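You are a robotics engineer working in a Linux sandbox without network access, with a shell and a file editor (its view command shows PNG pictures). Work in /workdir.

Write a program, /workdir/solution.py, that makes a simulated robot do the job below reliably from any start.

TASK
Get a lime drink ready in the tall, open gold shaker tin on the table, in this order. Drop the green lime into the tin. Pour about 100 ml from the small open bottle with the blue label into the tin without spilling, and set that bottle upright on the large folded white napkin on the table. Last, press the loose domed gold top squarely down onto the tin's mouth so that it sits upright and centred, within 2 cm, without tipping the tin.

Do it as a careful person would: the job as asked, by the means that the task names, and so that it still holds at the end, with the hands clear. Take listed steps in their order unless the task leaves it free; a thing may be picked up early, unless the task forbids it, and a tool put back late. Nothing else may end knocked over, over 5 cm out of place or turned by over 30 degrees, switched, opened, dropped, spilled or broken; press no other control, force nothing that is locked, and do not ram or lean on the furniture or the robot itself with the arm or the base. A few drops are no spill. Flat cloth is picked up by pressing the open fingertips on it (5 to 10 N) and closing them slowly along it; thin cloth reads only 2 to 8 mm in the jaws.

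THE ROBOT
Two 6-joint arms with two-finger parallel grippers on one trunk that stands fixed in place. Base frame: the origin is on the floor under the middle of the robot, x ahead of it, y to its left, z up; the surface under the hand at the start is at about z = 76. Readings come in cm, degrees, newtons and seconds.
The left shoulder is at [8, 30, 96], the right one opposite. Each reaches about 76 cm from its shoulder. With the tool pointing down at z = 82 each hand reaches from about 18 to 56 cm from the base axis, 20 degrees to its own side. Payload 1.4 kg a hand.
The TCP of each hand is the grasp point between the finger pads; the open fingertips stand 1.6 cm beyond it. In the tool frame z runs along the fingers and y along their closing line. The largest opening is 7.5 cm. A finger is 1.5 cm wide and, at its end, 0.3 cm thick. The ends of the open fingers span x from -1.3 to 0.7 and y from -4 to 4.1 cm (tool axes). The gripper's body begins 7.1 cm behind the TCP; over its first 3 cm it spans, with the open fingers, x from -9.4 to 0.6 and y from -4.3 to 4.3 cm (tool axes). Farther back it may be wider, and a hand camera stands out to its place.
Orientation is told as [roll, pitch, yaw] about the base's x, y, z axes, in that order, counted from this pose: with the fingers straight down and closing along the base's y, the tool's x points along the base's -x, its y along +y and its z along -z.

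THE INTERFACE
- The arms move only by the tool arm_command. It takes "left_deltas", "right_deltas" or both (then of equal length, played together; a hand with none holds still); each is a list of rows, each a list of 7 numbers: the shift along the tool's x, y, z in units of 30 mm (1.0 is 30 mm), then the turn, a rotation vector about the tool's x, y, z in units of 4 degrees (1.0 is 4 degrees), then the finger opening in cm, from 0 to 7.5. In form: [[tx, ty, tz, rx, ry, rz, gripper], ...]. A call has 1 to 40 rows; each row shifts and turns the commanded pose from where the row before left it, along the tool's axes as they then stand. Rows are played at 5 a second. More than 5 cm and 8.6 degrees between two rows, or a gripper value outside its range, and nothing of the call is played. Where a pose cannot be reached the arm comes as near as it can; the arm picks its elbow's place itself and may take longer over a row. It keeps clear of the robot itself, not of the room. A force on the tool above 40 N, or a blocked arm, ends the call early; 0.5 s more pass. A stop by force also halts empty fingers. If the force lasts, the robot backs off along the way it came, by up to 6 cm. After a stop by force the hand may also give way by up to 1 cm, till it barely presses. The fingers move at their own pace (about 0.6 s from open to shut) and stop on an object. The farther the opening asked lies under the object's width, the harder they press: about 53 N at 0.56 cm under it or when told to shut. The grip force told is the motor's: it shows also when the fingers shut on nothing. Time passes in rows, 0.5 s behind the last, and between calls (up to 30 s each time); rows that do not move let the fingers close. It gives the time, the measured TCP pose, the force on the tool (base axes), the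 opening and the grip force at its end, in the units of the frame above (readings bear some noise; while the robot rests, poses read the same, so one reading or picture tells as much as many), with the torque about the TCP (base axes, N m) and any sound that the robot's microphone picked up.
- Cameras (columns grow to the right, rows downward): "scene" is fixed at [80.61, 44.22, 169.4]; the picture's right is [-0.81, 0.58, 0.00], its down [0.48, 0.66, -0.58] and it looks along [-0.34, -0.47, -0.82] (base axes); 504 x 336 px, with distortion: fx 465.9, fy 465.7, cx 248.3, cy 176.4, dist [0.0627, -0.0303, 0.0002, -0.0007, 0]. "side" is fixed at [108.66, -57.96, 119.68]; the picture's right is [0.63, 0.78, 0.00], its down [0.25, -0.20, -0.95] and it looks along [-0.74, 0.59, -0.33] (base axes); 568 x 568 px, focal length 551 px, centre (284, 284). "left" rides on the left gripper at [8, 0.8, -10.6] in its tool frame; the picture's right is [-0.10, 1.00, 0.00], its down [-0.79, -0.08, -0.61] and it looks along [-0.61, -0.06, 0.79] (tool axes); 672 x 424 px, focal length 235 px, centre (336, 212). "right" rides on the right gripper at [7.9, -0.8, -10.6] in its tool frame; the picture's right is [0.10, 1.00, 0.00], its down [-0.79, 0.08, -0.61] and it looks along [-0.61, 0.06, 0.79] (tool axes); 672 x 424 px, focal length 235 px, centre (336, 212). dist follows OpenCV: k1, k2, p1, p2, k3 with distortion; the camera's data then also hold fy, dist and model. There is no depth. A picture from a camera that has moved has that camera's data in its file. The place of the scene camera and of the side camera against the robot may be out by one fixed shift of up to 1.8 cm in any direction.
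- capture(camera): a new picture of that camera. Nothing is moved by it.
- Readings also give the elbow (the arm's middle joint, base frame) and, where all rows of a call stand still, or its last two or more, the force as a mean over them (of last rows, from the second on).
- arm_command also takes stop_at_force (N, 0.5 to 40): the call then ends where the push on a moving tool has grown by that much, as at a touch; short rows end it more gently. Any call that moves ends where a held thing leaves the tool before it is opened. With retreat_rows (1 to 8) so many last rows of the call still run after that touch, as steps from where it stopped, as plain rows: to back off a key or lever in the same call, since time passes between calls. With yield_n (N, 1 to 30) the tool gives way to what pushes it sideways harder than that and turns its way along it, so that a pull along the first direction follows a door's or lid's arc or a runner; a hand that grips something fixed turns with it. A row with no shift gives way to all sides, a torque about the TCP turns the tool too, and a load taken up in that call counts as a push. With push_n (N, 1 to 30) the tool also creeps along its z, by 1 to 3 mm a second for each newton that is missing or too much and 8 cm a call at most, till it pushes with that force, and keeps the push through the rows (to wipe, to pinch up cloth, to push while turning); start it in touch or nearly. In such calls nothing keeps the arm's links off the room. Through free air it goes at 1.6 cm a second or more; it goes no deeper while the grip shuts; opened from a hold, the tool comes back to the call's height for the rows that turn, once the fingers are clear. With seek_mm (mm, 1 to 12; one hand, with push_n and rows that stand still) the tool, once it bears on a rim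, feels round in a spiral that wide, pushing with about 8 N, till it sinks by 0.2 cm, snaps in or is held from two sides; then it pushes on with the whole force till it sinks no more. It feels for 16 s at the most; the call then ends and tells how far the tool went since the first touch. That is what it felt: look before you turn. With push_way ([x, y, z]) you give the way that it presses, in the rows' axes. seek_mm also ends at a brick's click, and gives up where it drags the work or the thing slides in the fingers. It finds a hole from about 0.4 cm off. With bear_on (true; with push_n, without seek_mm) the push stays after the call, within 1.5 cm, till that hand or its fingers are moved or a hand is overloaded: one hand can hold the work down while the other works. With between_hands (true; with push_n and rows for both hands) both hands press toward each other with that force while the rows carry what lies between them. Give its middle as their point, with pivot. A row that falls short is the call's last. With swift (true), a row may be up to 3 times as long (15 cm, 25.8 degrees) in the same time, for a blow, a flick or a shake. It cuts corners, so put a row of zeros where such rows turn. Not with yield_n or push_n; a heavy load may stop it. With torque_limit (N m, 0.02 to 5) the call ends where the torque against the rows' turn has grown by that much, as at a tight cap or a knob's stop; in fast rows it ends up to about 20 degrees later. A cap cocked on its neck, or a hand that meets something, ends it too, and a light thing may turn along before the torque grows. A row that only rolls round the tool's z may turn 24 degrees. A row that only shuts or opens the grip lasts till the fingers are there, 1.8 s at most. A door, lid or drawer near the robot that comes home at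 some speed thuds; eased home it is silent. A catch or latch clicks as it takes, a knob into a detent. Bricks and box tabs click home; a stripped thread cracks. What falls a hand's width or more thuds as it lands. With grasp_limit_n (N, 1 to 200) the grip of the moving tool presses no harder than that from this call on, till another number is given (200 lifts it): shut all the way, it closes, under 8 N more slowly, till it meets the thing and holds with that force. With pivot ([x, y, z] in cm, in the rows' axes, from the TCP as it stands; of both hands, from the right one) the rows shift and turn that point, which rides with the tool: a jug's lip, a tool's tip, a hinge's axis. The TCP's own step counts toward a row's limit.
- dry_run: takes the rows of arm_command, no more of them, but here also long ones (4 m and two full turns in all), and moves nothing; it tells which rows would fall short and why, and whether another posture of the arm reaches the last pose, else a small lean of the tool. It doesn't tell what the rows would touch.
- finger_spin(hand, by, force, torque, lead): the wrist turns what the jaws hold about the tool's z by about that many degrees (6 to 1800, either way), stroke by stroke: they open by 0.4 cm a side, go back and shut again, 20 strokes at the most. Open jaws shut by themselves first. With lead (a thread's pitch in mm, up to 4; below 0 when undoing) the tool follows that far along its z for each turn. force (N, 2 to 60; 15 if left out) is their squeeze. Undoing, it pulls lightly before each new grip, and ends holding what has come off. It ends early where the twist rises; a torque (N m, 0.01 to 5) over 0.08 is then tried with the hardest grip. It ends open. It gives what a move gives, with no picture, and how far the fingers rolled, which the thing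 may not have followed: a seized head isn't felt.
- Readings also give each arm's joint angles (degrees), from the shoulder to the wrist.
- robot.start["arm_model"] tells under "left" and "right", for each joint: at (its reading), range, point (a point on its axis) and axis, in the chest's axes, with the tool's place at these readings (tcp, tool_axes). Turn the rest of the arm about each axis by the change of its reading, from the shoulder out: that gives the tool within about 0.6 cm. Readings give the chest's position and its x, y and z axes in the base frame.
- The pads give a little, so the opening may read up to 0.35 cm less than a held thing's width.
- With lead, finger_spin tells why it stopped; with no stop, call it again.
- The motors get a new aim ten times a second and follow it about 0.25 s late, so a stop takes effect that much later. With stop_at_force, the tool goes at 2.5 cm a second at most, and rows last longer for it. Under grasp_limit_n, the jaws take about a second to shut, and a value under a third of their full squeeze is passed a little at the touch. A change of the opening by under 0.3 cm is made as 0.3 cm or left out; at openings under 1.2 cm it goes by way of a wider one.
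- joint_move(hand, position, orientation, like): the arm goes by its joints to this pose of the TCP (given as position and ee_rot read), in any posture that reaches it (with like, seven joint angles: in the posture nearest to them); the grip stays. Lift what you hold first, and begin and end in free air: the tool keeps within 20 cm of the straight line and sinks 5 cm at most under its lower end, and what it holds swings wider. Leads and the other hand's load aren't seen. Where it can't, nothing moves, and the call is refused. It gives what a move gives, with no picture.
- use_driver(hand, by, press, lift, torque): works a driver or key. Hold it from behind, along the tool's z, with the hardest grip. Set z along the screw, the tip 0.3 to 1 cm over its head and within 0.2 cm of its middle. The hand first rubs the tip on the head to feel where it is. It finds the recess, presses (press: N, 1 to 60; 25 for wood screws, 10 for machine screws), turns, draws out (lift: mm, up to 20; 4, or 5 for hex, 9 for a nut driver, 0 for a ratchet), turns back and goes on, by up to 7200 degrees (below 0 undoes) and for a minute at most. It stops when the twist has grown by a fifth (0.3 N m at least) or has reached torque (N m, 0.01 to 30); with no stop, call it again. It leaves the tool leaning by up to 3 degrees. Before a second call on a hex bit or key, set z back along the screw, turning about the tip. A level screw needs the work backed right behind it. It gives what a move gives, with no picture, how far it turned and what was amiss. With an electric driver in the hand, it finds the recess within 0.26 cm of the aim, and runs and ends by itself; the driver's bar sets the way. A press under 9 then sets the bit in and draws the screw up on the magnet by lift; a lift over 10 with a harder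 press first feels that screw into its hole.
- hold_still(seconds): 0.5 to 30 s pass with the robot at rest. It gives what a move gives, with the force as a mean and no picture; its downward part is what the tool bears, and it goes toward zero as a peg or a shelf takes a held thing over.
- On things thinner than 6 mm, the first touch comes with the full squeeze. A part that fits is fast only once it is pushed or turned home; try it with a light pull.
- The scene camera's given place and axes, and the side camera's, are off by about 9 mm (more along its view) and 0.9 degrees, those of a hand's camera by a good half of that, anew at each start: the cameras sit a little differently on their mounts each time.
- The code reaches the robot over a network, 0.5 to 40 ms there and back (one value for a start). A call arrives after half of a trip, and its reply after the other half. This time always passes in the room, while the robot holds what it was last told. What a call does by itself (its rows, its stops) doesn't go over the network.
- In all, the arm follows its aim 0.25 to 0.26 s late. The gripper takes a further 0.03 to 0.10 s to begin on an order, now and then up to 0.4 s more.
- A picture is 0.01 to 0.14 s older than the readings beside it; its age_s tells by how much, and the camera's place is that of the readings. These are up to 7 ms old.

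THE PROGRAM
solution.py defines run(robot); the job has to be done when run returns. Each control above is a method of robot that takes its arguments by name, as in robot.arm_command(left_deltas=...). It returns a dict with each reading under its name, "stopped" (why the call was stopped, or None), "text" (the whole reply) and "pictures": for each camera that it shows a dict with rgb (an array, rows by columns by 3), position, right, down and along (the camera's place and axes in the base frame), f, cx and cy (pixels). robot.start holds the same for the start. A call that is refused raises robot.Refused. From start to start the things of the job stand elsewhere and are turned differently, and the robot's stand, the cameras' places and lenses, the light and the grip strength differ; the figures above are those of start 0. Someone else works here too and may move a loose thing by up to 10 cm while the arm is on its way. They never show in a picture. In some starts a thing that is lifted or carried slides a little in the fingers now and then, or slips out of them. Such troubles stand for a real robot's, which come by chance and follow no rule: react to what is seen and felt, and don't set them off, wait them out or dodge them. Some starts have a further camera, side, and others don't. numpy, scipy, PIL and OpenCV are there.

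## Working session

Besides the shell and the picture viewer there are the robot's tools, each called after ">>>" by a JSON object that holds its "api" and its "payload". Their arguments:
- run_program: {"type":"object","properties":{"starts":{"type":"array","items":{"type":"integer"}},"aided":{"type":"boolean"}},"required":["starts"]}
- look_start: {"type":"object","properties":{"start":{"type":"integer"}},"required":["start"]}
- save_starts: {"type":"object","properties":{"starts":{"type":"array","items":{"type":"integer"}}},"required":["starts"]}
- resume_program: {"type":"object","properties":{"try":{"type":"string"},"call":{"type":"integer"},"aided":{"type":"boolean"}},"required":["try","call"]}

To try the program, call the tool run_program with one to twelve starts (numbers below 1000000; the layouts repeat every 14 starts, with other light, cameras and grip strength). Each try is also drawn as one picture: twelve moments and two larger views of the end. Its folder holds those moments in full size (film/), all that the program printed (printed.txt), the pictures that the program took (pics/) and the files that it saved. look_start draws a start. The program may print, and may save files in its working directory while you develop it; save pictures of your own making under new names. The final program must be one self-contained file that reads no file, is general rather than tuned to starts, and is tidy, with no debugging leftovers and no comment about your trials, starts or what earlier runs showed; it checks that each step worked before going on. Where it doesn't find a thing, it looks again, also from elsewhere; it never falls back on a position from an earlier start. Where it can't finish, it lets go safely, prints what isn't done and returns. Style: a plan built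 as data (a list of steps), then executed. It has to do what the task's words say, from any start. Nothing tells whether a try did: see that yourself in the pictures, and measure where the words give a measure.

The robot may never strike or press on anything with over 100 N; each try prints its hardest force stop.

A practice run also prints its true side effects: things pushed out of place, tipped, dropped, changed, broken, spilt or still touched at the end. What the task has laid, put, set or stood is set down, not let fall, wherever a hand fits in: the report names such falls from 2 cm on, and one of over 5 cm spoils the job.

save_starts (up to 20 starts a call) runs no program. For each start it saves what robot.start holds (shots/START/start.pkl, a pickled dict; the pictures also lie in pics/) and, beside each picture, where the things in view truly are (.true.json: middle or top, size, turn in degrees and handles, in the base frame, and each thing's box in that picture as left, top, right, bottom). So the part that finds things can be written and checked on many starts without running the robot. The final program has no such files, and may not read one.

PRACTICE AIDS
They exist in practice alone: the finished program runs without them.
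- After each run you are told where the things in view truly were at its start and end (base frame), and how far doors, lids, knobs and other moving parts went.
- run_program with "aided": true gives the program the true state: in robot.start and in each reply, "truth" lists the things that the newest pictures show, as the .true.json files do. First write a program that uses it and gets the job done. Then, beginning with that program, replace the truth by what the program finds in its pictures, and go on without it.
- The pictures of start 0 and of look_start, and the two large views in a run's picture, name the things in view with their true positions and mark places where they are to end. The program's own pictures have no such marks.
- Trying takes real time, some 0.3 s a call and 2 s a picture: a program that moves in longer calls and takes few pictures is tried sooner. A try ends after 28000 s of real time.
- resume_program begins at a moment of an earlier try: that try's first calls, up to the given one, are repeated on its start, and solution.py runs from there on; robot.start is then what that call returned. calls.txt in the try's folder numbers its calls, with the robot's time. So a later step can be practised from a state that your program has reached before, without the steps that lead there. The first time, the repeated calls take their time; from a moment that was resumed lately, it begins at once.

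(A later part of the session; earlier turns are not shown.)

```bash
cd /workdir && ls && wc -l src/*.py && cat src/h_job.py
```

```text
dev
old
out
pics
runs
shots
solution.py
src
src_bak1
start0
tools
  113 src/a_head.py
  148 src/b_arm.py
   77 src/c_things.py
  261 src/d_vision.py
  170 src/e_scene.py
   54 src/e_soda.py
  215 src/f_motion.py
  364 src/g_skills.py
  369 src/h_job.py
 1771 total
# ---------------------------------------------------------------------------------------------- the job

PORTION = 100.0             # ml
NAPKIN_THICKNESS = 0.5
RIM = SHAPES["tin"].height
PLUG, PLUG_RADIUS = 0.9, 4.0        # of the part of the top that goes into the tin
SLANT = 8                   # at which it is put in
PRESS = 8.0                 # N
MOUTH = Z * SHAPES["bottle"].height
DRY_TILT = 56               # not even a full bottle runs at this tilt


@dataclass(frozen=True)
class Stance:
    """How the bottle is held to pour."""
    azimuth: float          # the fingers' heading while it is upright
    course: float           # the heading toward which it is tilted
    height: float           # of its lip over the tin's rim

    def tool(self, place, tin, tilt):
        """The tool pose that has the bottle's lip over the tin at a tilt; the less the tilt, the farther off."""
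        ahead, away = level(self.course), np.clip((62 - tilt) / 62, 0, 1)
        lip = tin + Z * (RIM + self.height + 7 * away) - ahead * (1.0 + 9 * away ** 2)
        return pose(turned(np.cross(Z, ahead) * tilt), lip) @ carrying(place, -MOUTH - 1.1 * ahead, self.azimuth)


class Bartender(Hands):
    """The steps of the job: for each, what is done, how the outcome is looked at, and when it counts as done."""

    def __init__(self, robot):
        super().__init__(robot)
        self.surfaces = []          # what the pictures show of the soda's level before the pour
        self.full = None            # ml in the bottle before the pour
        self.poured = 0.0
        self.shortfall = 0.0        # by how many ml a first pour was seen to fall short
        self.thudded = self.pressed = False

    def find_things(self):
        self.survey(self.wanted, least=3)
        self.front = min(self.spot(kind)[0] for kind in self.wanted)

    def things_found(self):
        return np.isfinite(self.front)

    def find_tin(self, arm):
        """Where the tin is now, as seen by the hand that is free."""
        self.locate("tin", self.rig.other(arm))
        self.park(self.rig.other(arm))
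        return self.spot("tin")

    # The lime

    def lime_over_tin(self, place, turn, height):
        middle = moved(place, Z * SHAPES["lime"].height / 2)
        return pose(turn, self.spot("tin") + Z * (RIM + 2.2 + height) - turn @ middle)

    def choose_drop(self, arm, place):
        """The ease and the tool's axes with which an arm best holds the lime over the tin's mouth."""
        turns = [aimed(azimuth, dip) for dip in (65, 55, 45, 35, 25) for azimuth in headings(arm, self.spot("tin"), 60)]
        series = [[self.lime_over_tin(place, turn, height) for height in (6, 0.8)] for turn in turns]
        scores = self.rig.rate(arm, series, ("load", "arm", "lime"), 6.5) - 0.5 * np.array(turns)[:, 2, 2]
        return scores.max(), turns[scores.argmax()]

    def drop_lime(self):
        arm = self.hold("lime", lambda arm, place: self.choose_drop(arm, place)[0])
        tin = self.find_tin(arm)
        ease, turn = self.choose_drop(arm, arm.held.place)
        self.need_reach(arm, ease, "tin")
        self.rig.travel(arm, arm.solve(self.lime_over_tin(arm.held.place, turn, 6)))
        self.confirm("tin", arm, tin)
        self.rig.glide(arm, self.lime_over_tin(arm.held.place, turn, 0))
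        self.rig.settle(arm, 0.25)
        self.confirm("tin", arm, tin)
        thuds = self.rig.thuds
        self.scene.forget("lime")
        self.rig.set_grip(arm, min(arm.opening + 1.8, FULL_OPENING))
        self.rig.glide(arm, shifted(arm.tool(arm.target), Z * 6))
        self.thudded = self.rig.thuds > thuds
        self.rig.set_grip(arm, FULL_OPENING)
        self.park(arm)

    def look_for_lime(self):
        """The lime was heard to land and must not be on the table; if it was not heard, look harder."""
        with suppress(Trouble):
            for arm in self.arms:
                self.look(arm)
            if not self.thudded:
                self.survey(["lime"])
        if self.lime_in_tin():
            self.wanted.remove("lime")

    def lime_in_tin(self):
        return "lime" not in self.things

    # The soda

    def read_level(self):
        self.survey(["bottle"])
        for arm, side in itertools.product(self.nearest("bottle"), (-35, 0, 35)):
            if len(self.surfaces) < 3 * (self.rig.setbacks + 1):
                self.park(self.rig.other(arm))
                if self.inspect(arm, "bottle", azimuth=heading(self.spot("bottle") - arm.foot) + side):
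                    self.surfaces.append(surface_evidence(self.view, self.things["bottle"].place))
        if not self.surfaces:
            self.things["bottle"].lost = True
            raise Trouble("the bottle cannot be seen")
        self.full = amount_shown(np.mean(self.surfaces, 0), 5.5, 11.6, 0.45 - 0.1 * self.rig.setbacks)
        DEBUG.say("LEVEL", self.full, np.mean(self.surfaces, 0)[HEIGHTS > 5.5].max(), [(amount_shown(s, 5.5, 11.6, -9).round(), s[HEIGHTS > 5.5].max().round(2)) for s in self.surfaces])  #DBG

    def level_known(self):
        return self.full is not None

    def choose_stance(self, arm, place):
        """The ease and the stance with which an arm pours best.

        Rolling square to the fingers is preferred: the bottle can then slide in them without a change of its tilt.
        """
        tin = self.spot("tin")
        options = list(itertools.product(headings(arm, tin, 60), (90, -90, 78, -78), (6, 7, 8)))
        stances = [Stance(azimuth, azimuth + across, height) for azimuth, across, height in options]
        series = [[stance.tool(place, tin, tilt) for tilt in (0, 20, 40, 60, 78, 96)] for stance in stances]
        scores = self.rig.rate(arm, series, ("load", "arm", "bottle"), 5.4)
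        scores -= [0.2 * (90 - abs(across)) + 1.1 * (height - 6) for _, across, height in options]
        return scores.max(), stances[scores.argmax()]

    def choose_napkin_spot(self, arm, place):
        middle = self.spot("napkin") + Z * NAPKIN_THICKNESS
        spots = [middle - level(heading(middle - arm.foot)) * short for short in (1.5, 2.5, 3.5, 4.5)]
        return self.best_placing(arm, place, spots, ("bottle",))

    def hold_bottle(self):
        def onward(arm, place):
            placing = self.choose_napkin_spot(arm, place)[0]
            return placing if self.portion_poured() else self.choose_stance(arm, place)[0] + max(placing, -10)

        return self.hold("bottle", onward)

    def pour(self):
        arm = self.hold_bottle()
        tin = self.find_tin(arm)
        ease, stance = self.choose_stance(arm, arm.held.place)
        self.need_reach(arm, ease, "tin")
        DEBUG.say("stance", stance, heading(tin - arm.foot))  #DBG

        def tilt_to(tilt, pace):
            tilts = np.linspace(lean_of(arm.tool(arm.target) @ arm.held.place), tilt, 40)
            self.rig.follow(arm, arm.solve(np.array([stance.tool(arm.held.place, tin, k) for k in tilts])), pace)

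        self.rig.travel(arm, arm.solve(stance.tool(arm.held.place, tin, 0)))
        self.confirm("tin", arm, tin)
        try:
            tilt_to(DRY_TILT, pace=3)
            self.rig.settle(arm, 0.25)
            self.confirm("tin", arm, tin)
            tin, goal = self.spot("tin"), tilt_keeping(self.full - PORTION - self.shortfall)
            told = goal - 3
            for _ in range(8):      # the last degrees go by what the arm reads
                tilt_to(told, pace=0.55)
                self.rig.wait(2)
                DEBUG.say("  tilt", round(told, 2), round(lean_of(arm.held.pose()), 2))  #DBG
                missing = goal - lean_of(arm.held.pose())
                if missing < 0.25:
                    break
                told += min(0.1 + 0.45 * missing, 2)
            self.rig.wait(3)
            self.poured = self.full - kept_at(lean_of(arm.held.pose())) - self.shortfall
            DEBUG.say("TILT", tilt_keeping(self.full - PORTION), lean_of(arm.held.pose()), self.poured, DEBUG.truth(self, "bottle"))  #DBG
        finally:
            tilt_to(0, pace=3)

    def look_at_rest(self):
        """Read what is left in the bottle against two backgrounds; where the label hides it, go by the tilt."""
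        arm, evidence = self.things["bottle"].holder, []
        if not arm:
            return
        for rise in (0, 2.5):
            with suppress(Trouble):
                self.rig.travel(arm, arm.solve(shifted(arm.tool(arm.target), Z * rise)))
            self.rig.wait(1)
            self.look(arm)
            evidence.append(waterline_evidence(self.view, arm.held.pose()))
        oddness = np.abs(VOLUMES - (self.full - self.poured)) / 80
        left = amount_shown(np.min(evidence, 0) - oddness, LABEL[0] + 0.2, LABEL[1] - 1.1, 0.25)
        DEBUG.say("REST", self.poured, left and self.full - left, (np.min(evidence, 0) - oddness)[(HEIGHTS > 2.6) & (HEIGHTS < 6.3)].max())  #DBG
        if left is not None and not self.shortfall:
            expected, self.poured = self.poured, self.full - left
            if not self.portion_poured():
                self.shortfall = 0.7 * (expected - self.poured)
        print(f"About {self.poured:.0f} of {self.full:.0f} ml have been poured.")

    def portion_poured(self):
        return self.poured > 0.84 * PORTION

    def stand_bottle(self):
        arm = self.hold_bottle()
        watcher, napkin = self.rig.other(arm), self.spot("napkin")
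        self.park(watcher)
        ease, spot, azimuth = self.choose_napkin_spot(arm, arm.held.place)
        self.need_reach(arm, ease, "napkin")
        self.set_down(arm, spot, azimuth, lambda: self.confirm("napkin", arm, napkin, must_see=False))

    def look_at_bottle(self):
        arm = self.nearest("napkin")[0]
        self.locate("bottle", arm)
        if "napkin" not in self.look(arm):
            self.locate("napkin", arm)

    def bottle_on_napkin(self):
        offset = moved(np.linalg.inv(self.things["napkin"].place), self.spot("bottle"))
        return self.standing("bottle") and np.abs(offset[:2]).max() < 5.6

    # The top

    def seat(self):
        return self.spot("tin") + Z * (RIM - PLUG)

    def find_top(self):
        """A top that has got lost may stand or lie; the shape that more pictures bear out counts."""
        self.wanted = [kind for kind in self.wanted if kind not in TOPS] + list(TOPS)
        self.sightings.clear()
        self.survey(TOPS, least=3, enough=any)
        wrong = min(TOPS, key=lambda kind: self.sightings[kind])
        DEBUG.say("find top", self.sightings)  #DBG
        self.wanted.remove(wrong)
        self.scene.forget(wrong)

    def take_fallen_top(self):
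        """Pick the top up by its cap so that it can be turned upright, or else lay it down so that it can be."""
        def onward(arm, place):
            return self.best_placing(arm, place @ LYING, [self.seat()], TOPS)[0]

        arm = self.hold("fallen top", onward)
        place, grasp = arm.held.place, GRASPS["fallen top"]
        if not np.isfinite(onward(arm, place)):
            options = list(itertools.product(self.free_spots(), range(0, 360, 15)))
            regrip = place @ pose(aimed(0, grasp.dips[1]), grasp.point)
            series = [[shifted(tool, Z * height) for tool in (laying, laying @ regrip) for height in (0, 8)]
                      for laying in (carrying(place, *option) for option in options)]
            self.set_down(arm, *options[self.rig.rate(arm, series, ("load", "arm", "table"), FULL_OPENING).argmax()])
            raise Trouble("the top lay the wrong way round")
        self.scene.forget("fallen top")
        self.wanted[self.wanted.index("fallen top")] = "top"
        self.count_as_held(arm, "top", place @ LYING)

    def hooking(self, place, azimuth, side, inside, height):
        """The tool pose that has the top aslant, its lowest edge so far inside the tin's wall and over its rim."""
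        low = side * level(azimuth)
        edge = self.spot("tin") + Z * (RIM + height) + low * (PLUG_RADIUS - inside)
        return pose(turned(np.cross(Z, low) * SLANT), edge) @ carrying(place, -low * PLUG_RADIUS, azimuth)

    def hook_top(self):
        """Put the top in and leave the open fingers round it; gives the arm.

        It fits too closely to go in square, so one edge goes in first, up to the wall, and the rest follows.
        """
        arm = self.hold("top", lambda arm, place: self.best_placing(arm, place, [self.seat()], ("top",))[0])
        tin, place = self.find_tin(arm), arm.held.place
        ease, _, azimuth = self.best_placing(arm, place, [self.seat()])
        self.need_reach(arm, ease, "tin")
        side = max((-1, 1), key=lambda side: self.rig.rate(
            arm, [[self.hooking(place, azimuth, side, 0, height) for height in (3, 0)]], ("load",))[0] - 0.2 * side)
        self.rig.travel(arm, arm.solve(carrying(place, self.seat() + Z * 6, azimuth)))
        self.confirm("tin", arm, tin)
        self.inspect(self.rig.other(arm), "top", elevations=(20, 10), distance=32)
        for inside, height in ((0.5, 2.8), (0.5, 1.0), (0.5, -0.5), (-0.15, -0.5)):
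            self.rig.glide(arm, self.hooking(arm.held.place, azimuth, side, inside, height), 1.5 if height > 0 else 0.3)
            self.rig.settle(arm, 0.12)
            if height > 0:
                self.confirm("tin", arm, tin)
            DEBUG.say("top over tin", side, self.spot("top") - self.seat(), lean_of(arm.held.pose()), DEBUG.truth(self, "top"), DEBUG.truth(self, "tin"))  #DBG
        self.scene.loosen("tin", (0, 0, 0, 0.1, 0.1, 0))
        upright = carrying(arm.held.place, self.seat(), azimuth)
        self.scene.put("top", pose(place=self.seat()), doubt=(3, 3, 0.3, 0.3, 0.3, 0.3))
        self.open_hand(arm)
        self.rig.relax(arm)
        self.rig.glide(arm, upright, pace=0.5)
        self.rig.settle(arm)
        return arm

    def press_top(self):
        self.pressed = False
        if not self.known("top") and not any(arm.held for arm in self.arms):
            self.find_top()
        if "fallen top" in self.things:
            self.take_fallen_top()
        arm = self.reach_for("top", lambda arm, place: 0) if self.top_seated() else self.hook_top()
        self.confirm("top", arm, self.seat())
        DEBUG.say("top loose", self.spot("top") - self.seat(), lean_of(self.things["top"].place), DEBUG.truth(self, "top"))  #DBG
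        if not self.top_seated():
            raise Trouble("the top has caught on the rim")
        self.grip(arm, "top")
        self.rig.press(arm, self.seat(), PRESS)
        DEBUG.say("top pressed", DEBUG.truth(self, "top"), DEBUG.truth(self, "tin"))  #DBG
        self.pressed = True
        self.scene.loosen("top", (3, 3, 0, 0.3, 0.3, 0.3))
        self.withdraw(arm)

    def look_at_top(self):
        seen = False
        for arm in self.nearest("tin"):
            self.park(self.rig.other(arm))
            seen |= self.inspect(arm, "top", elevations=(15, 25, 35))
        if not seen:
            self.things["top"].lost = True
        DEBUG.say("SEATED", self.spot("top") - self.seat(), lean_of(self.things["top"].place), DEBUG.truth(self, "top"), DEBUG.truth(self, "tin"))  #DBG

    def top_seated(self):
        return (self.standing("top") and lean_of(self.things["top"].place) < 4
                and (np.abs(self.spot("top") - self.seat()) < (0.8, 0.8, 0.6)).all())

    def top_on(self):
        return self.pressed and self.top_seated()

    def clear_hands(self):
        for arm in self.arms:
            self.park(arm)


@dataclass(frozen=True)
class Step:
    goal: str
    act: Callable
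    done: Callable
    look: Callable = None


TRIES = 6
PLAN = [
    Step("raise the hands", Bartender.unfold, Bartender.parked),
    Step("find the things", Bartender.find_things, Bartender.things_found),
    Step("drop the lime into the tin", Bartender.drop_lime, Bartender.lime_in_tin, Bartender.look_for_lime),
    Step("read the soda's level", Bartender.read_level, Bartender.level_known),
    Step("pour 100 ml into the tin", Bartender.pour, Bartender.portion_poured, Bartender.look_at_rest),
    Step("stand the bottle on the napkin", Bartender.stand_bottle, Bartender.bottle_on_napkin, Bartender.look_at_bottle),
    Step("press the top onto the tin", Bartender.press_top, Bartender.top_on, Bartender.look_at_top),
    Step("bring the hands clear", Bartender.clear_hands, Bartender.parked),
]


def carry_out(step, job):
    """Try a step till it is seen to have worked; tells whether it has."""
    for setbacks in range(TRIES):
        job.rig.setbacks = setbacks
        try:
            if not step.done(job):
                step.act(job)
            if step.look:
                step.look(job)
            if step.done(job):
                return True
            raise Trouble("it did not work out")
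        except Trouble as trouble:
            print(f"Could not yet {step.goal}: {trouble}.")
            DEBUG.say("TROUBLE", step.goal, trouble)  #DBG
            job.recover()
    return False


def run(robot):
    job = Bartender(robot)
    DEBUG.begin(job)  #DBG
    for number, step in enumerate(PLAN):
        if not carry_out(step, job):
            job.give_up()
            print("Not done:", "; ".join(left.goal for left in PLAN[number:]) + ".")
            DEBUG.end()  #DBG
            return
    print("The drink is ready.")
    DEBUG.end()  #DBG
```

```bash
cd /workdir && cat src/g_skills.py
```

```text
# ---------------------------------------------------------------------------------------------- handling

@dataclass(frozen=True)
class Grasp:
    point: tuple            # on the thing
    dips: tuple             # how far below the horizon the fingers may point, the best first
    widths: tuple           # the least and greatest opening that mean that it is well gripped
    force: float
    weight: float           # N, roughly
    turns: tuple = ()       # for each dip, the fingers' heading against the thing's, unless any will do


GRASPS = {
    "lime": Grasp((0, 0, 2.5), (70, 80, 60, 50, 42), (3.8, 6.2), 18, 0.6),
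    "bottle": Grasp((0, 0, 8.4), (20,), (4.7, 5.8), 200, 3.0),
    "top": Grasp((0, 0, 7.6), (60, 50, 40, 32, 25), (3.9, 4.9), 200, 0.7),
    "fallen top": Grasp((3.3, 0, 2.6), (110, 102, 94, 80, 68, 68, 55, 45), (3.9, 4.9), 200, 0.7, (0,) * 5 + (180,) * 3),
}
LIFT = 10.0
# Where the right camera goes, what it looks at and how it is rolled; the left one mirrors it.
LOOKOUTS = [((30, -38, 110), (58, -8, 78), 30), ((24, -16, 108), (62, -12, 78), -30),
            ((34, -18, 112), (66, -14, 78), 30), ((24, -40, 104), (44, -16, 78), 0),
            ((20, -12, 108), (42, -22, 78), 0), ((38, -42, 104), (58, -14, 78), 0)]
JUST_GRIPPED = (0.7, 1.2, 0.7, 0.3, 0.08, 0.3)
LOAD_DOUBT = np.r_[0.05, 0.1, 0.1, 0.25, 0.1, 0.1, np.zeros(12)]        # per newton that a hand takes up


def headings(arm, spot, most=80, step=10):
    """Headings from which a hand might come at a spot."""
    return heading(spot - arm.foot) + np.arange(-most, most + 1, step)


def carrying(place, spot, azimuth):
    """The tool pose that has a held thing upright on a spot, with the fingers pointing along a heading."""
    inverse = np.linalg.inv(place)
    return pose(turned(Z * (azimuth + 90 - heading(inverse[:3, 1]))), spot) @ inverse


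def ways_out(tool):
    """Directions in which open fingers can leave what they are round, or come to it: backward and upward."""
    azimuth = heading(tool[:3, 1]) - 90
    dip = heading([tool[:3, 2] @ level(azimuth), -tool[2, 2]])
    return [-aimed(azimuth, slope)[:, 2] for slope in (dip - 13, 65)]


class Hands:
    """Finding, taking and setting down things."""

    def __init__(self, robot):
        self.rig = Rig(robot)
        self.scene = Scene(self.rig)
        self.arms, self.things = list(self.rig.arms.values()), self.rig.things
        self.wanted = ["tin", "top", "lime", "bottle", "napkin"]        # the things that should be in sight
        self.sightings = Counter()          # how many pictures have shown each
        self.view = None                    # the last picture
        self.taken_from = {}                # for each arm: where its load stood, and its joint values over there
        self.front = np.inf                 # the least x at which a thing has been seen to stand

    def spot(self, kind):
        return self.things[kind].pose()[:3, 3].copy()

    def known(self, kind):
        return kind in self.things and not self.things[kind].lost

    def standing(self, kind):
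        return self.known(kind) and not self.things[kind].holder

    def nearest(self, kind):
        """The arms, the one nearer to a thing first."""
        return sorted(self.arms, key=lambda arm: np.linalg.norm(self.spot(kind) - arm.foot))

    def look(self, arm):
        self.view, seen = self.scene.look(arm, self.wanted)
        self.sightings.update(seen)
        return seen

    def parked(self):
        return all(np.abs(arm.target - arm.home).max() < 1 for arm in self.arms)

    def park(self, arm):
        if not arm.held:
            self.rig.travel(arm, arm.home)

    def unfold(self):
        """Straight up from the start pose, for nothing is known yet of what stands near."""
        for arm in self.arms:
            self.rig.glide(arm, shifted(arm.tool(), Z * max(100 - arm.tool()[2, 3], 0)), pace=4)
            self.rig.follow(arm, joint_line(arm.target, arm.home))

    def survey(self, kinds, least=0, enough=all):
        """Look over the table from one place after another, and at least so many, till enough things are found."""
        for number, lookout in enumerate([None] + LOOKOUTS):
            for arm in [arm for arm in self.arms if not arm.held]:
                if number >= least and enough(map(self.known, kinds)):
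                    return
                joints = arm.home
                if lookout:
                    eye, spot = np.array(lookout[:2]) * [1, arm.inward, 1]
                    joints = arm.solve(arm.looking(eye, spot, lookout[2] * arm.inward))
                self.park(self.rig.other(arm))
                if self.rig.route(arm, joints) is not None:
                    self.rig.travel(arm, joints)
                    self.look(arm)
                    self.park(arm)
        if not enough(map(self.known, kinds)):
            raise Trouble(f"the {' and the '.join(kind for kind in kinds if not self.known(kind))} cannot be found")

    def viewpoints(self, arm, kind, elevations=(40, 30, 50), distance=27.0, azimuth=None):
        """Joint values from which an arm's camera sees a thing freely, the best first."""
        height = SHAPES[kind].height
        middle = moved(self.things[kind].pose(), Z * height / 2)
        azimuth = (heading(middle - arm.foot) if azimuth is None else azimuth) + 20 * np.sin(2.2 * self.rig.setbacks)
        other = self.rig.other(arm)
        in_the_way, radii = arm_balls(other, other.joints, bare=other.held is self.things[kind])
        tools, costs = [], []
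        for course, (rank, elevation), more in itertools.product(headings(arm, middle, 70), enumerate(elevations), (0, 6, 12)):
            eye = middle - aimed(course, elevation)[:, 2] * (distance + more)
            marks = middle + np.outer((-1, 1, 0, 0), np.cross(Z, level(course)) * 3) + np.outer((0, 0, -0.4, 0.5), Z * height)
            sights = np.linspace(eye, marks, 16)
            blocked = (self.rig.gap(sights, (kind, "table")) < 0) | (
                np.linalg.norm(sights[:, :, None] - in_the_way, axis=-1) < radii).any(-1)
            tools.append([arm.looking(eye, middle)])
            costs.append(1.5 * blocked.any(0).sum() + 0.3 * rank + 0.1 * more
                         + 0.03 * abs((course - azimuth + 180) % 360 - 180))
        scores = self.rig.rate(arm, tools, room=3) - costs
        return [arm.solve(tools[k][0]) for k in np.argsort(-scores) if np.isfinite(scores[k])]

    def inspect(self, arm, kind, **how):
        """Go and look at a thing, if need be from a second place; tells whether it was seen."""
        tried = []
        for joints in self.viewpoints(arm, kind, **how)[:25]:
            if len(tried) < 2 and all(np.abs(joints - other).max() > 25 for other in tried):
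                if self.rig.route(arm, joints) is not None:
                    tried.append(joints)
                    self.rig.travel(arm, joints)
                    if kind in self.look(arm):
                        return True
        return False

    def locate(self, kind, arm, **how):
        """Make sure where a thing is now, if possible with this arm's camera."""
        self.survey([kind])
        self.park(self.rig.other(arm))
        if not self.inspect(arm, kind, **how) and kind not in self.look(self.rig.other(arm)):
            self.things[kind].lost = True
            self.survey([kind])

    def confirm(self, kind, arm, expected, must_see=True):
        """Raise unless a thing that an arm is coming to is still where it was expected.

        Once that has failed for want of a view time and again, it is enough that it is not seen elsewhere.
        """
        watcher = self.rig.other(arm)
        seen = kind in self.look(arm) + self.look(watcher)
        if not seen:
            seen = self.inspect(watcher, kind)
            self.park(watcher)
        if np.linalg.norm(self.spot(kind) - expected) > 1.2:
            raise Trouble(f"the {kind} is no longer where it was")
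        if must_see and not seen and self.rig.setbacks < 3:
            raise Trouble(f"the {kind} cannot be seen")

    def grasp_pose(self, kind, azimuth, dip):
        return pose(aimed(azimuth, dip), moved(self.things[kind].place, GRASPS[kind].point))

    def choose_grasp(self, kind, onward):
        """The arm, heading, dip and way out for a grasp; onward rates what the arm could then do with the thing."""
        options, turns, facing = [], GRASPS[kind].turns, heading(self.things[kind].place[:3, 0])
        for arm, (rank, dip) in itertools.product(self.arms, enumerate(GRASPS[kind].dips)):
            allowed = facing + turns[rank] + np.array([0, -8, 8]) if turns else headings(arm, self.spot(kind), 100, 5)
            choices = list(itertools.product(allowed, (0, 1)))
            grasps = [self.grasp_pose(kind, azimuth, dip) for azimuth, _ in choices]
            series = [[shifted(grasp, ways_out(grasp)[way] * distance) for distance in (8, 6, 4, 2, 0)]
                      + [shifted(grasp, Z * height) for height in (3, 6, 10)] for grasp, (_, way) in zip(grasps, choices)]
            azimuths, ways = np.array(choices).T
            scores = self.rig.rate(arm, series, (kind, "table", "arm"), FULL_OPENING) - 0.15 * rank - 0.3 * ways
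            if SHAPES[kind].twist:
                scores -= np.sin(np.radians(azimuths - facing)) ** 2
            best = scores.argmax()
            if np.isfinite(scores[best]):
                ease = max(onward(arm, np.linalg.inv(grasps[best]) @ self.things[kind].place), -30)
                options.append((scores[best] + ease, arm, azimuths[best], dip, ways_out(grasps[best])[int(ways[best])]))
        if not options:
            raise Trouble(f"the {kind} cannot be gripped where it stands")
        return max(options, key=lambda option: option[0])[1:]

    def reach_for(self, kind, onward):
        """Bring the open fingers round a thing in short moves, looking after each; gives the arm."""
        self.survey([kind])
        looked = []
        while True:
            arm, azimuth, dip, way = self.choose_grasp(kind, onward)
            if arm in looked:
                break
            self.locate(kind, arm, azimuth=azimuth)
            looked.append(arm)
        DEBUG.say("grasp", kind, arm.hand, round(azimuth), dip, way)  #DBG
        self.park(self.rig.other(arm))
        expected = self.spot(kind)

        def short_of_it(distance):
            return shifted(self.grasp_pose(kind, azimuth, dip), way * distance)

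        distances = [12, 8, 4.5, 2, 0]
        if not np.isfinite(self.rig.rate(arm, [[short_of_it(12), short_of_it(10)]], ("table",))[0]):
            distances.remove(12)
        self.rig.travel(arm, arm.solve(short_of_it(distances[0])))
        for distance in distances:
            self.rig.glide(arm, short_of_it(distance))
            if distance == 0:
                self.rig.settle(arm)
            self.scene.loosen(kind, [0, 0, 0, 0.1, 0.1, 0])
            self.confirm(kind, arm, expected)
            if not np.isfinite(self.rig.rate(arm, [line(arm.tool(), short_of_it(0))], (kind, "table"), room=0)[0]):
                raise Trouble(f"something is in the way to the {kind}")
        return arm

    def grip(self, arm, kind):
        grasp = GRASPS[kind]
        self.rig.set_grip(arm, 0.0, grasp.force)
        if not grasp.widths[0] < arm.opening < grasp.widths[1]:
            self.things[kind].lost = True
            raise Trouble(f"the fingers did not close on the {kind}")

    def count_as_held(self, arm, kind, place):
        """Note what an arm holds, and how: the pads centre it and set its axis square to their closing line."""
        grasp = GRASPS[kind]
        middle, axis = moved(place, grasp.point), place[:3, 2]
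        DEBUG.say("gripped", kind, arm.opening, "off centre", middle, "square", np.degrees(axis[1]).round(2))  #DBG
        place = nudge(np.r_[np.degrees(np.cross(axis, -Y * axis[1])), -Y * middle[1]], middle) @ place
        self.scene.put(kind, place, arm, np.add(JUST_GRIPPED, [0, 0, SHAPES[kind].twist, 0, 0, 0]))
        arm.width, arm.slipped = arm.opening, False
        arm.load, arm.load_point = -Z * grasp.weight, moved(place, Z * 0.4 * SHAPES[kind].height)

    def hold(self, kind, onward):
        """The arm that holds a thing, which is picked up if need be."""
        if kind in self.things and self.things[kind].holder:
            return self.things[kind].holder
        arm = self.reach_for(kind, onward)
        self.taken_from[arm] = self.spot(kind), arm.solve(shifted(arm.tool(), Z * LIFT))
        self.grip(arm, kind)
        self.count_as_held(arm, kind, np.linalg.inv(arm.tool()) @ self.things[kind].place)
        self.scene.loosen(arm.hand, LOAD_DOUBT * GRASPS[kind].weight)
        self.rig.glide(arm, shifted(arm.tool(arm.target), Z * LIFT), pace=0.4)
        self.look(arm)
        return arm

    def best_placing(self, arm, place, spots, ignore=()):
        """The ease, spot and heading with which an arm can best put down what it holds so; early spots are better."""
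        options = [(number, azimuth, way) for number, spot in enumerate(spots)
                   for azimuth in headings(arm, spot, 70, 5) for way in (0, 1)]
        tools = [carrying(place, spots[number], azimuth) for number, azimuth, _ in options]
        series = [[shifted(tool, Z * height) for height in (6, 3, 0)]
                  + [shifted(tool, ways_out(tool)[way] * distance) for distance in (2, 4, 8)]
                  for tool, (_, _, way) in zip(tools, options)]
        scores = self.rig.rate(arm, series, ignore + ("load", "arm"), FULL_OPENING)
        scores -= [0.4 * number + 0.3 * way for number, _, way in options]
        number, azimuth, _ = options[scores.argmax()]
        return scores.max(), spots[number], azimuth

    def open_hand(self, arm):
        if arm.grip < FULL_OPENING:
            self.rig.set_grip(arm, min(arm.opening + 0.6, FULL_OPENING))
            self.rig.set_grip(arm, FULL_OPENING)

    def withdraw(self, arm):
        """Open the fingers and draw them back from what they are round."""
        self.open_hand(arm)
        tool = arm.tool(arm.target)
        near = tuple(kind for kind in self.things if np.linalg.norm((tool[:3, 3] - self.spot(kind))[:2]) < 6.5
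                     and tool[2, 3] < self.spot(kind)[2] + SHAPES[kind].height + 3)
        if near:
            series = [[shifted(tool, way * distance * share) for share in (0.25, 0.5, 1)]
                      for distance in (8, 4) for way in ways_out(tool) + [Z]]
            scores = self.rig.rate(arm, series, near + ("table",), room=0) - [0, 0.3, 1, 5, 5, 5]
            if np.isfinite(scores.max()):
                self.rig.glide(arm, series[scores.argmax()][-1])

    def let_go(self, arm, height):
        """Hand the weight over to what the thing stands on, which is so high, and open the fingers."""
        kind = arm.held.kind
        arm.load = np.zeros(3)
        self.rig.relax(arm)
        DEBUG.say("let go", kind, self.spot(kind), round(lean_of(arm.held.pose()), 1), DEBUG.truth(self, kind))  #DBG
        standing = pose(turned(Z * heading(arm.held.pose()[:3, 0])), (*self.spot(kind)[:2], height))
        self.scene.put(kind, standing, doubt=(0.3, 0.3, 0.3 + 2 * SHAPES[kind].twist, 0.6, 0.6, 0.2))
        self.scene.loosen(arm.hand, LOAD_DOUBT * GRASPS[kind].weight)
        self.open_hand(arm)

    def set_down(self, arm, spot, azimuth, check=lambda: None):
        """Stand what an arm holds upright on a spot; check is called on the way down."""
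        def above(height):
            return carrying(arm.held.place, spot + Z * height, azimuth)

        self.rig.travel(arm, arm.solve(above(6)))
        check()
        self.rig.glide(arm, above(2))
        self.rig.settle(arm, 0.25)
        check()
        self.rig.glide(arm, above(0.5), pace=0.4)
        self.rig.lower(arm, 3)
        self.let_go(arm, spot[2])
        self.withdraw(arm)

    def free_spots(self, *first):
        """Those of these spots that are free, and then roomy ones that are sure to be on the table."""
        def room(spot):
            return min(np.linalg.norm((spot - thing.place[:3, 3])[:2]) - 6 * (kind == "napkin")
                       for kind, thing in self.things.items() if not thing.holder)

        grid = np.array(list(itertools.product(self.front + np.arange(3, 16, 3), range(-24, 25, 4), [TABLE_Z])))
        spots = [*first, *sorted(grid, key=lambda spot: 0.25 * abs(spot[1]) - min(room(spot), 17))]
        return [spot for spot in spots if room(spot) > 9]

    def put_aside(self, arm, *first):
        """Stand what an arm holds on a free spot, if possible on one of these."""
        self.park(self.rig.other(arm))
        ease, spot, azimuth = self.best_placing(arm, arm.held.place, self.free_spots(*first)[:10])
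        if not np.isfinite(ease):
            raise Trouble(f"there is no room to put the {arm.held.kind} down")
        self.set_down(arm, spot, azimuth)

    def need_reach(self, arm, ease, goal):
        """Where an arm cannot take what it holds to its goal, put it down to be gripped anew."""
        if not np.isfinite(ease):
            self.put_aside(arm)
            raise Trouble(f"the {goal} is out of the {arm.hand} arm's reach")

    def abandon(self, arm):
        """Put a thing back where it came from, by feel, unless it has fallen; it must then be looked for."""
        thing, (spot, above) = arm.held, self.taken_from[arm]
        with suppress(Trouble):
            self.rig.wait(1)
            if arm.opening > 1.5:
                if np.linalg.norm((self.spot(thing.kind) - spot)[:2]) > 2:
                    lowest = Z * (GRASPS[thing.kind].point[2] - SHAPES[thing.kind].height)
                    thing.place = thing.place @ pose(place=lowest)
                    self.rig.travel(arm, above)
                self.rig.lower(arm, (arm.tool() - arm.tool(above))[2, 3] + LIFT + 2)
        self.let_go(arm, TABLE_Z)
        self.things[thing.kind].lost = True

    def recover(self):
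        """Deal with what has slipped, and bring the hands back out of the way."""
        for arm in self.arms * 2:
            with suppress(Trouble):
                if arm.held and arm.slipped:
                    self.abandon(arm)
                if arm.held:
                    self.rig.travel(arm, self.taken_from[arm][1])
                elif self.things:
                    self.withdraw(arm)
                    self.park(arm)

    def give_up(self):
        """Put back whatever is held, and bring the hands clear."""
        for arm in self.arms:
            with suppress(Trouble):
                if arm.held:
                    self.put_aside(arm, self.taken_from[arm][0])
            with suppress(Trouble):
                if arm.held:
                    self.abandon(arm)
        self.recover()
```

```bash
cd /workdir && cat src/a_head.py src/b_arm.py src/c_things.py
```

```text
"""Get a lime drink ready: lime into the tin, 100 ml of soda after it, bottle onto the napkin, top onto the tin.

Things are found by fitting their known shapes to the pictures.  The same fits correct the arms' joint
offsets and the cameras' mounts, so that every move is planned in true coordinates.  The soda's level is
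read from the pictures, and the bottle is tilted to the angle at which it keeps just 100 ml less.
Lengths are in cm, angles in degrees unless noted, poses are 4 x 4 matrices.
"""
import itertools
from collections import Counter
from collections.abc import Callable
from contextlib import suppress
from dataclasses import dataclass
from functools import lru_cache

import cv2
import numpy as np
from scipy.linalg import block_diag
from scipy.ndimage import uniform_filter1d
from scipy.spatial.distance import cdist
from scipy.spatial.transform import Rotation
import pickle, time  #DBG

TABLE_Z = 76.0
X, Y, Z = np.eye(3)


class Trouble(Exception):
    """A step did not work; it may be tried again."""


# ---------------------------------------------------------------------------------------------- geometry

def pose(turn=None, place=(0, 0, 0)):
    matrix = np.eye(4)
    if turn is not None:
        matrix[:3, :3] = turn
    matrix[:3, 3] = place
    return matrix


def turned(vector):
    """Rotation matrix of a rotation vector in degrees."""
    return cv2.Rodrigues(np.radians(np.asarray(vector, float)))[0]


def turn_of(matrix):
    """Rotation vector in degrees of a rotation matrix or a pose."""
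    return Rotation.from_matrix(matrix[..., :3, :3]).as_rotvec(degrees=True)


def nudge(change, about=np.zeros(3)):
    """The motion that turns by change[:3] about a point and then shifts by change[3:]."""
    turn = turned(change[:3])
    return pose(turn, about - turn @ about + change[3:])


def change_between(start, end):
    """The turn and shift, in the axes of one pose, that lead to another."""
    step = np.linalg.inv(start) @ end
    return np.r_[turn_of(step), step[:3, 3]]


def turning(axes, about, frame):
    """How a frame turns and shifts, in its own axes, per degree about each of these axes."""
    return np.c_[axes @ frame[:3, :3], np.radians(np.cross(axes, frame[:3, 3] - about)) @ frame[:3, :3]]


def nudging(pivot, frame):
    """How a frame turns and shifts, in its own axes, per unit of a nudge in the axes of another."""
    axes = pivot[:3, :3].T
    return np.vstack([turning(axes, pivot[:3, 3], frame), np.c_[np.zeros((3, 3)), axes @ frame[:3, :3]]])


def moved(matrix, points):
    return np.asarray(points) @ matrix[:3, :3].T + matrix[:3, 3]


def shifted(matrix, by):
    return pose(place=by) @ matrix


def unit(vectors):
    return vectors / (np.linalg.norm(vectors, axis=-1, keepdims=True) + 1e-12)


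def heading(vector):
    return np.degrees(np.arctan2(vector[1], vector[0]))


def level(azimuth):
    """The level unit vector with this heading."""
    return turned(Z * azimuth) @ X


def lean_of(matrix):
    """Angle between a thing's axis and the vertical."""
    return np.degrees(np.arccos(np.clip(matrix[2, 2], -1, 1)))


def aimed(azimuth, dip, roll=0.0):
    """Tool axes with the fingers pointing along a heading and so far below the horizon."""
    return turned(Z * azimuth) @ turned(Y * (90 + dip)) @ turned(Z * roll)


def line(start, end, spacing=1.5):
    """Poses on the straight way from one pose to another, without the first."""
    turn = turn_of(start[:3, :3].T @ end[:3, :3])
    shift = end[:3, 3] - start[:3, 3]
    count = int(max(np.linalg.norm(shift) / spacing, np.linalg.norm(turn) / (3 * spacing))) + 1
    return np.array([pose(start[:3, :3] @ turned(turn * k), start[:3, 3] + shift * k)
                     for k in np.arange(1, count + 1) / count])


# ---------------------------------------------------------------------------------------------- the arms

FULL_OPENING = 7.5
FINGERTIPS = np.array([0.0, 0.0, 1.6])
JOINT_STIFFNESS = np.array([80.0, 80.0, 80.0, 10.0, 10.0, 10.0])      # N m per radian
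HOME = np.array([20.0, 0.0, 80.0, 85.0, 0.0, 0.0])
# Likely size of an arm's errors: six joint offsets, its foot's tilt and shift, its camera's turn and shift.
ARM_DOUBT = np.array([0.6, 0.5, 0.6, 3.0, 2.0, 2.0] + [0.2, 0.2, 0.01] + [0.35] * 3 + [0.4] * 3 + [0.5] * 3)


def camera_pose(picture):
    u, _, v = np.linalg.svd(np.array([picture["right"], picture["down"], picture["along"]], float).T)
    return pose(u @ v, picture["position"])


def read_pose(reading, hand):
    turn = Rotation.from_euler("xyz", reading[hand + "_ee_rot"], degrees=True).as_matrix()
    return pose(turn @ aimed(0, 90), reading[hand + "_position"])


class Arm:
    """One arm's geometry, the errors found in it, and what it holds.

    Joint values are base swing, shoulder, elbow, wrist pitch, wrist yaw and roll, as the motors read them.
    """

    def __init__(self, hand, start):
        model = start["arm_model"][hand]
        points = np.array(model["point"]) + start["chest position"]
        foot, shoulder, elbow, wrist = points[[0, 1, 3, 4]]
        tool = read_pose(start, hand)
        self.hand = hand
        self.inward = -np.sign(foot[1])
        self.foot = np.array([foot[0], foot[1], shoulder[2]])
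        self.shoulder = np.linalg.norm((shoulder - foot)[:2])
        self.upper, self.fore = np.linalg.norm(elbow - shoulder), np.linalg.norm(wrist - elbow)
        bend = np.degrees(np.arccos(unit(elbow - shoulder) @ unit(wrist - elbow)))
        self.crook = model["at"][3] - bend
        self.link = 7.4
        self.tcp = np.array([4.42, 0.0, 16.6])
        ranges = np.array(model["range"])[[1, 3, 4, 5, 6]] - np.array([0, 0, 0, 90, 0])[:, None]
        self.limits = np.vstack([[-100, 100], ranges])
        self.limits[2, 0] = self.crook + 10
        self.rated_mount = np.linalg.inv(tool) @ camera_pose(start["pictures"][hand])
        self.rest = self.inverse(tool)
        self.home = HOME * [self.inward, 1, 1, 1, 1, 1]
        self.set_errors(np.zeros(len(ARM_DOUBT)))
        self.command = tool                 # the pose that the motors were last told
        self.target = self.rest             # the joint values that this was meant to give
        self.joints = self.rest             # the joint values last read
        self.trim = np.zeros(6)             # what is added to a target against friction and sag
        self.load = np.zeros(3)             # the force that the tool is expected to bear ...
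        self.load_point = np.zeros(3)       # ... at this point of the tool
        self.grip = self.opening = FULL_OPENING
        self.held = None
        self.width = 0.0                    # of what is held, where it was gripped
        self.slipped = False                # whether that has slid far in the fingers, or out of them
        self.tint = None                    # the table's colour in this arm's camera

    def chain(self, joints):
        """Tool poses, joint axes and points on the axes of an arm without errors."""
        swing, shoulder, elbow, pitch, yaw, roll = np.radians(np.moveaxis(joints, -1, 0))[..., None]
        out = np.cos(swing) * X + np.sin(swing) * Y
        across = np.cos(swing) * Y - np.sin(swing) * X

        def leaning(angle):
            return np.sin(angle) * out + np.cos(angle) * Z

        at_shoulder = self.foot + self.shoulder * out
        at_elbow = at_shoulder + self.upper * leaning(shoulder)
        at_pitch = at_elbow + self.fore * leaning(shoulder + elbow - np.radians(self.crook))
        ahead, under = leaning(shoulder + elbow + pitch), leaning(shoulder + elbow + pitch + np.pi / 2)
        at_yaw = at_pitch + self.link * ahead
        along = np.cos(yaw) * ahead + np.sin(yaw) * across
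        side = np.cos(yaw) * across - np.sin(yaw) * ahead
        tool = np.zeros(out.shape[:-1] + (4, 4))
        tool[..., :3, :3] = np.stack([np.cos(roll) * under + np.sin(roll) * side,
                                      np.cos(roll) * side - np.sin(roll) * under, along], -1)
        tool[..., :3, 3] = at_yaw + tool[..., :3, :3] @ self.tcp
        tool[..., 3, 3] = 1
        axes = np.stack([Z + 0 * out, across, across, across, -under, along], -2)
        points = np.stack([self.foot + 0 * out, at_shoulder, at_elbow, at_pitch, at_yaw, at_yaw], -2)
        return tool, axes, points

    def inverse(self, tool):
        """Joint values for tool poses of an arm without errors; NaN out of reach."""
        def dot(a, b):
            return (a * b).sum(-1)

        along = tool[..., :3, 2]
        at_yaw = tool[..., :3, 3] - tool[..., :3, :3] @ self.tcp - self.foot
        out = unit(at_yaw * [1, 1, 0])
        across = np.cross(Z, out)
        ahead = unit(along - dot(along, across)[..., None] * across)
        wrist = at_yaw - self.link * ahead - self.shoulder * out
        cosine = (dot(wrist, wrist) - self.upper ** 2 - self.fore ** 2) / (2 * self.upper * self.fore)
        bend = np.arccos(np.where(np.abs(cosine) <= 1, cosine, np.nan))
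        shoulder = (np.arctan2(dot(wrist, out), wrist[..., 2])
                    - np.arctan2(self.fore * np.sin(bend), self.upper + self.fore * np.cos(bend)))
        elbow = bend + np.radians(self.crook)
        pitch = (np.arctan2(dot(ahead, out), ahead[..., 2]) - shoulder - elbow + np.pi) % (2 * np.pi) - np.pi
        under = np.cross(across, ahead)
        roll = np.arctan2(dot(tool[..., :3, 0], np.cross(along, under)), dot(tool[..., :3, 0], under))
        return np.degrees(np.stack([np.arctan2(out[..., 1], out[..., 0]), shoulder, elbow, pitch,
                                    np.arcsin(np.clip(dot(along, across), -1, 1)), roll], -1))

    def set_errors(self, errors):
        """The joint offsets are counted so that they turn the tool at its rest pose without shifting it."""
        self.errors = errors
        drift = (self.chain(self.rest + errors[:6])[0] - self.chain(self.rest)[0])[:3, 3]
        self.stand = shifted(nudge(errors[6:12], self.foot), -drift)
        self.mount = nudge(errors[12:], FINGERTIPS) @ self.rated_mount

    def tool(self, joints=None):
        """Where the tool truly is at these joint values, by default at the present ones."""
        return self.stand @ self.chain((self.joints if joints is None else joints) + self.errors[:6])[0]

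    def solve(self, tool):
        """The joint values at which the tool truly has these poses."""
        return self.inverse(np.linalg.inv(self.stand) @ tool) - self.errors[:6]

    def slopes(self, frame):
        """How a frame that rides with the camera would move with each of the errors."""
        tool, axes, points = self.chain(self.joints + self.errors[:6])
        rest, rest_axes, rest_points = self.chain(self.rest + self.errors[:6])
        drift = np.radians(np.cross(rest_axes, rest[:3, 3] - rest_points)) @ frame[:3, :3]
        return np.vstack([turning(axes, moved(self.stand, points), frame) - np.c_[np.zeros((6, 3)), drift],
                          nudging(pose(place=self.foot), frame),
                          nudging(self.stand @ tool @ pose(place=FINGERTIPS), frame)])

    def sag(self, joints):
        """How far the soft joints give way under the expected load."""
        tool, axes, points = self.chain(joints)
        lever = (tool[..., :3, :3] @ self.load_point + tool[..., :3, 3])[..., None, :] - points
        return np.degrees((np.cross(lever, self.load) * axes).sum(-1) / 100 / JOINT_STIFFNESS)

    def slack(self, joints):
        """The least room that any joint has left to its limit; very low out of reach."""
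        room = np.minimum(joints - self.limits[:, 0], self.limits[:, 1] - joints).min(-1)
        return np.nan_to_num(room, nan=-90.0)

    def looking(self, eye, spot, roll=0.0):
        """The tool pose that has the camera at a place, and a spot in the free part of its picture."""
        sight = np.asarray(spot, float) - eye
        turn = aimed(heading(sight), np.degrees(np.arcsin(-unit(sight)[2]))) @ turned(Z * roll) @ turned(Y * 20)
        return pose(turn, eye - turn @ self.mount[:3, 3])


# ---------------------------------------------------------------------------------------------- the things

def lathed(*profile):
    """Points on the rings (radius, height) of a turned body."""
    around = np.exp(2j * np.pi * np.arange(48) / 48)
    return np.vstack([np.c_[r * around.real, r * around.imag, np.full(48, z)] for r, z in profile])


@dataclass(frozen=True, eq=False)
class Shape:
    """A kind of thing, standing on the origin."""
    parts: tuple            # clouds of points whose convex hulls make it up
    drums: tuple            # (radius, height) of upright cylinders that enclose it
    twist: float = 0.0      # how well, if at all, its outline shows how it is turned about its axis
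    rings: tuple = ()       # for glass, (radius, height, faintness) of the lines that show within its outline

    @property
    def height(self):
        return max(part[:, 2].max() for part in self.parts)


LABEL = (2.4, 7.4)          # heights of the edges of the bottle's label, which goes half way round
BALL = lathed(*[(np.sin(a), 1 - np.cos(a)) for a in np.linspace(0.05, np.pi - 0.05, 17)])
TOP = (lathed((4.0, 0), (4.0, 0.9)),
       lathed((4.24, 0.9), (4.26, 1.1), (4.08, 2.2), (3.76, 3.25), (3.15, 4.35), (2.5, 5.15), (2.0, 5.7)),
       lathed((2.25, 5.7), (2.25, 8.65), (2.05, 9.0), (1.2, 9.26), (0.1, 9.33)))
LYING = pose(turned(Y * 104.5), (-4.07, 0, 4.45))       # the top on its side, with its cap toward x
TOPS = ("fallen top", "top")
SHAPES = {
    "tin": Shape((lathed((2.95, 0), (3.06, 0.15), (3.08, 0.8), (4.17, 14.1), (4.13, 14.2)),), ((4.2, 14.2),)),
    "top": Shape(TOP, ((4.3, 3.3), (3.5, 5.0), (2.3, 9.3))),
    "fallen top": Shape(tuple(moved(LYING, part) for part in TOP), ((5.6, 8.4),), twist=2.0),
    "lime": Shape((BALL * [2.9, 2.4, 2.3],), ((2.9, 4.6),), twist=15.0),
    "bottle": Shape((lathed((2.68, 0.1), (2.68, 9.6), (2.35, 10.7), (1.45, 12.8)), lathed((1.18, 12.8), (1.18, 16.2))),
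                    ((2.7, 11.5), (1.6, 16.2)),
                    rings=((1.15, 16.25, 2), (1.15, 13.1, 2), (2.7, LABEL[1], 3), (2.7, LABEL[0], 4), (2.6, 0.8, 3))),
    "napkin": Shape((np.array(list(itertools.product((-8.2, 8.2), (-8.2, 8.2), (0, 0.4)))),), (), twist=1.0),
}


@dataclass(eq=False)
class Thing:
    """A thing for as long as it stays in one place: in the base frame, or in the tool frame of its holder."""
    kind: str
    place: np.ndarray
    holder: Arm = None
    lost: bool = False      # it was last known here, but has to be looked for

    def pose(self):
        return self.holder.tool() @ self.place if self.holder else self.place


def gripper_balls(opening):
    """Balls (x, y, z, radius) in the tool frame that fill the hand and its camera."""
    finger = [(-0.3, -0.1, 0.8, 0.9), (-0.7, 0.0, -1.3, 1.4), (-1.0, 0.4, -3.7, 1.7), (-3.7, 0.2, -4.2, 1.8),
              (-0.3, 1.5, -6.0, 1.3), (-3.0, 0.8, -6.2, 1.8), (-5.6, 0.3, -6.2, 1.8), (-8.2, 0.0, -6.0, 1.8)]
    fingers = [(x, side * (opening / 2 + y), z, r) for side in (-1, 1) for x, y, z, r in finger]
    plate = [(x, y, -8.4, 1.8) for x in (-1.0, -4.4, -7.8) for y in (-2.7, 0, 2.7)]
    motors = [(-4.4, 0, z, 3.2) for z in (-11, -14, -17)]
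    camera = [(1.0, 0, -13.0, 1.5), (4.5, 0, -12.5, 1.6), (8.8, 0, -11.7, 2.1)]
    return np.array(fingers + plate + motors + camera)


def arm_balls(arm, joints, opening=None, bare=False):
    """Middles and radii of balls that fill an arm from its elbow on, and unless bare what it holds."""
    balls = gripper_balls(arm.opening if opening is None else opening)
    if arm.held and not bare:
        fill = [(0, 0, z, r) for r, height in SHAPES[arm.held.kind].drums
                for z in np.linspace(min(r, height / 2), max(height - r, height / 2), 4)]
        balls = np.vstack([balls, np.c_[moved(arm.held.place, np.array(fill)[:, :3]), np.array(fill)[:, 3]]])
    tool, axes, points = arm.chain(joints + arm.errors[:6])
    hand = balls[:, :3] @ np.swapaxes(tool[..., :3, :3], -1, -2) + tool[..., None, :3, 3]
    elbow, pitch, yaw = (points[..., k, :] for k in (2, 3, 4))
    links = [elbow + (pitch - elbow) * k for k in np.linspace(0, 1, 6)]
    links += [yaw + axes[..., 4, :] * 6.5, (pitch + yaw) / 2 + axes[..., 4, :] * 5]
    middles = np.concatenate([hand, np.stack(links, -2)], -2)
    return moved(arm.stand, middles), np.r_[balls[:, 3], np.full(len(links), 4.0)]
```

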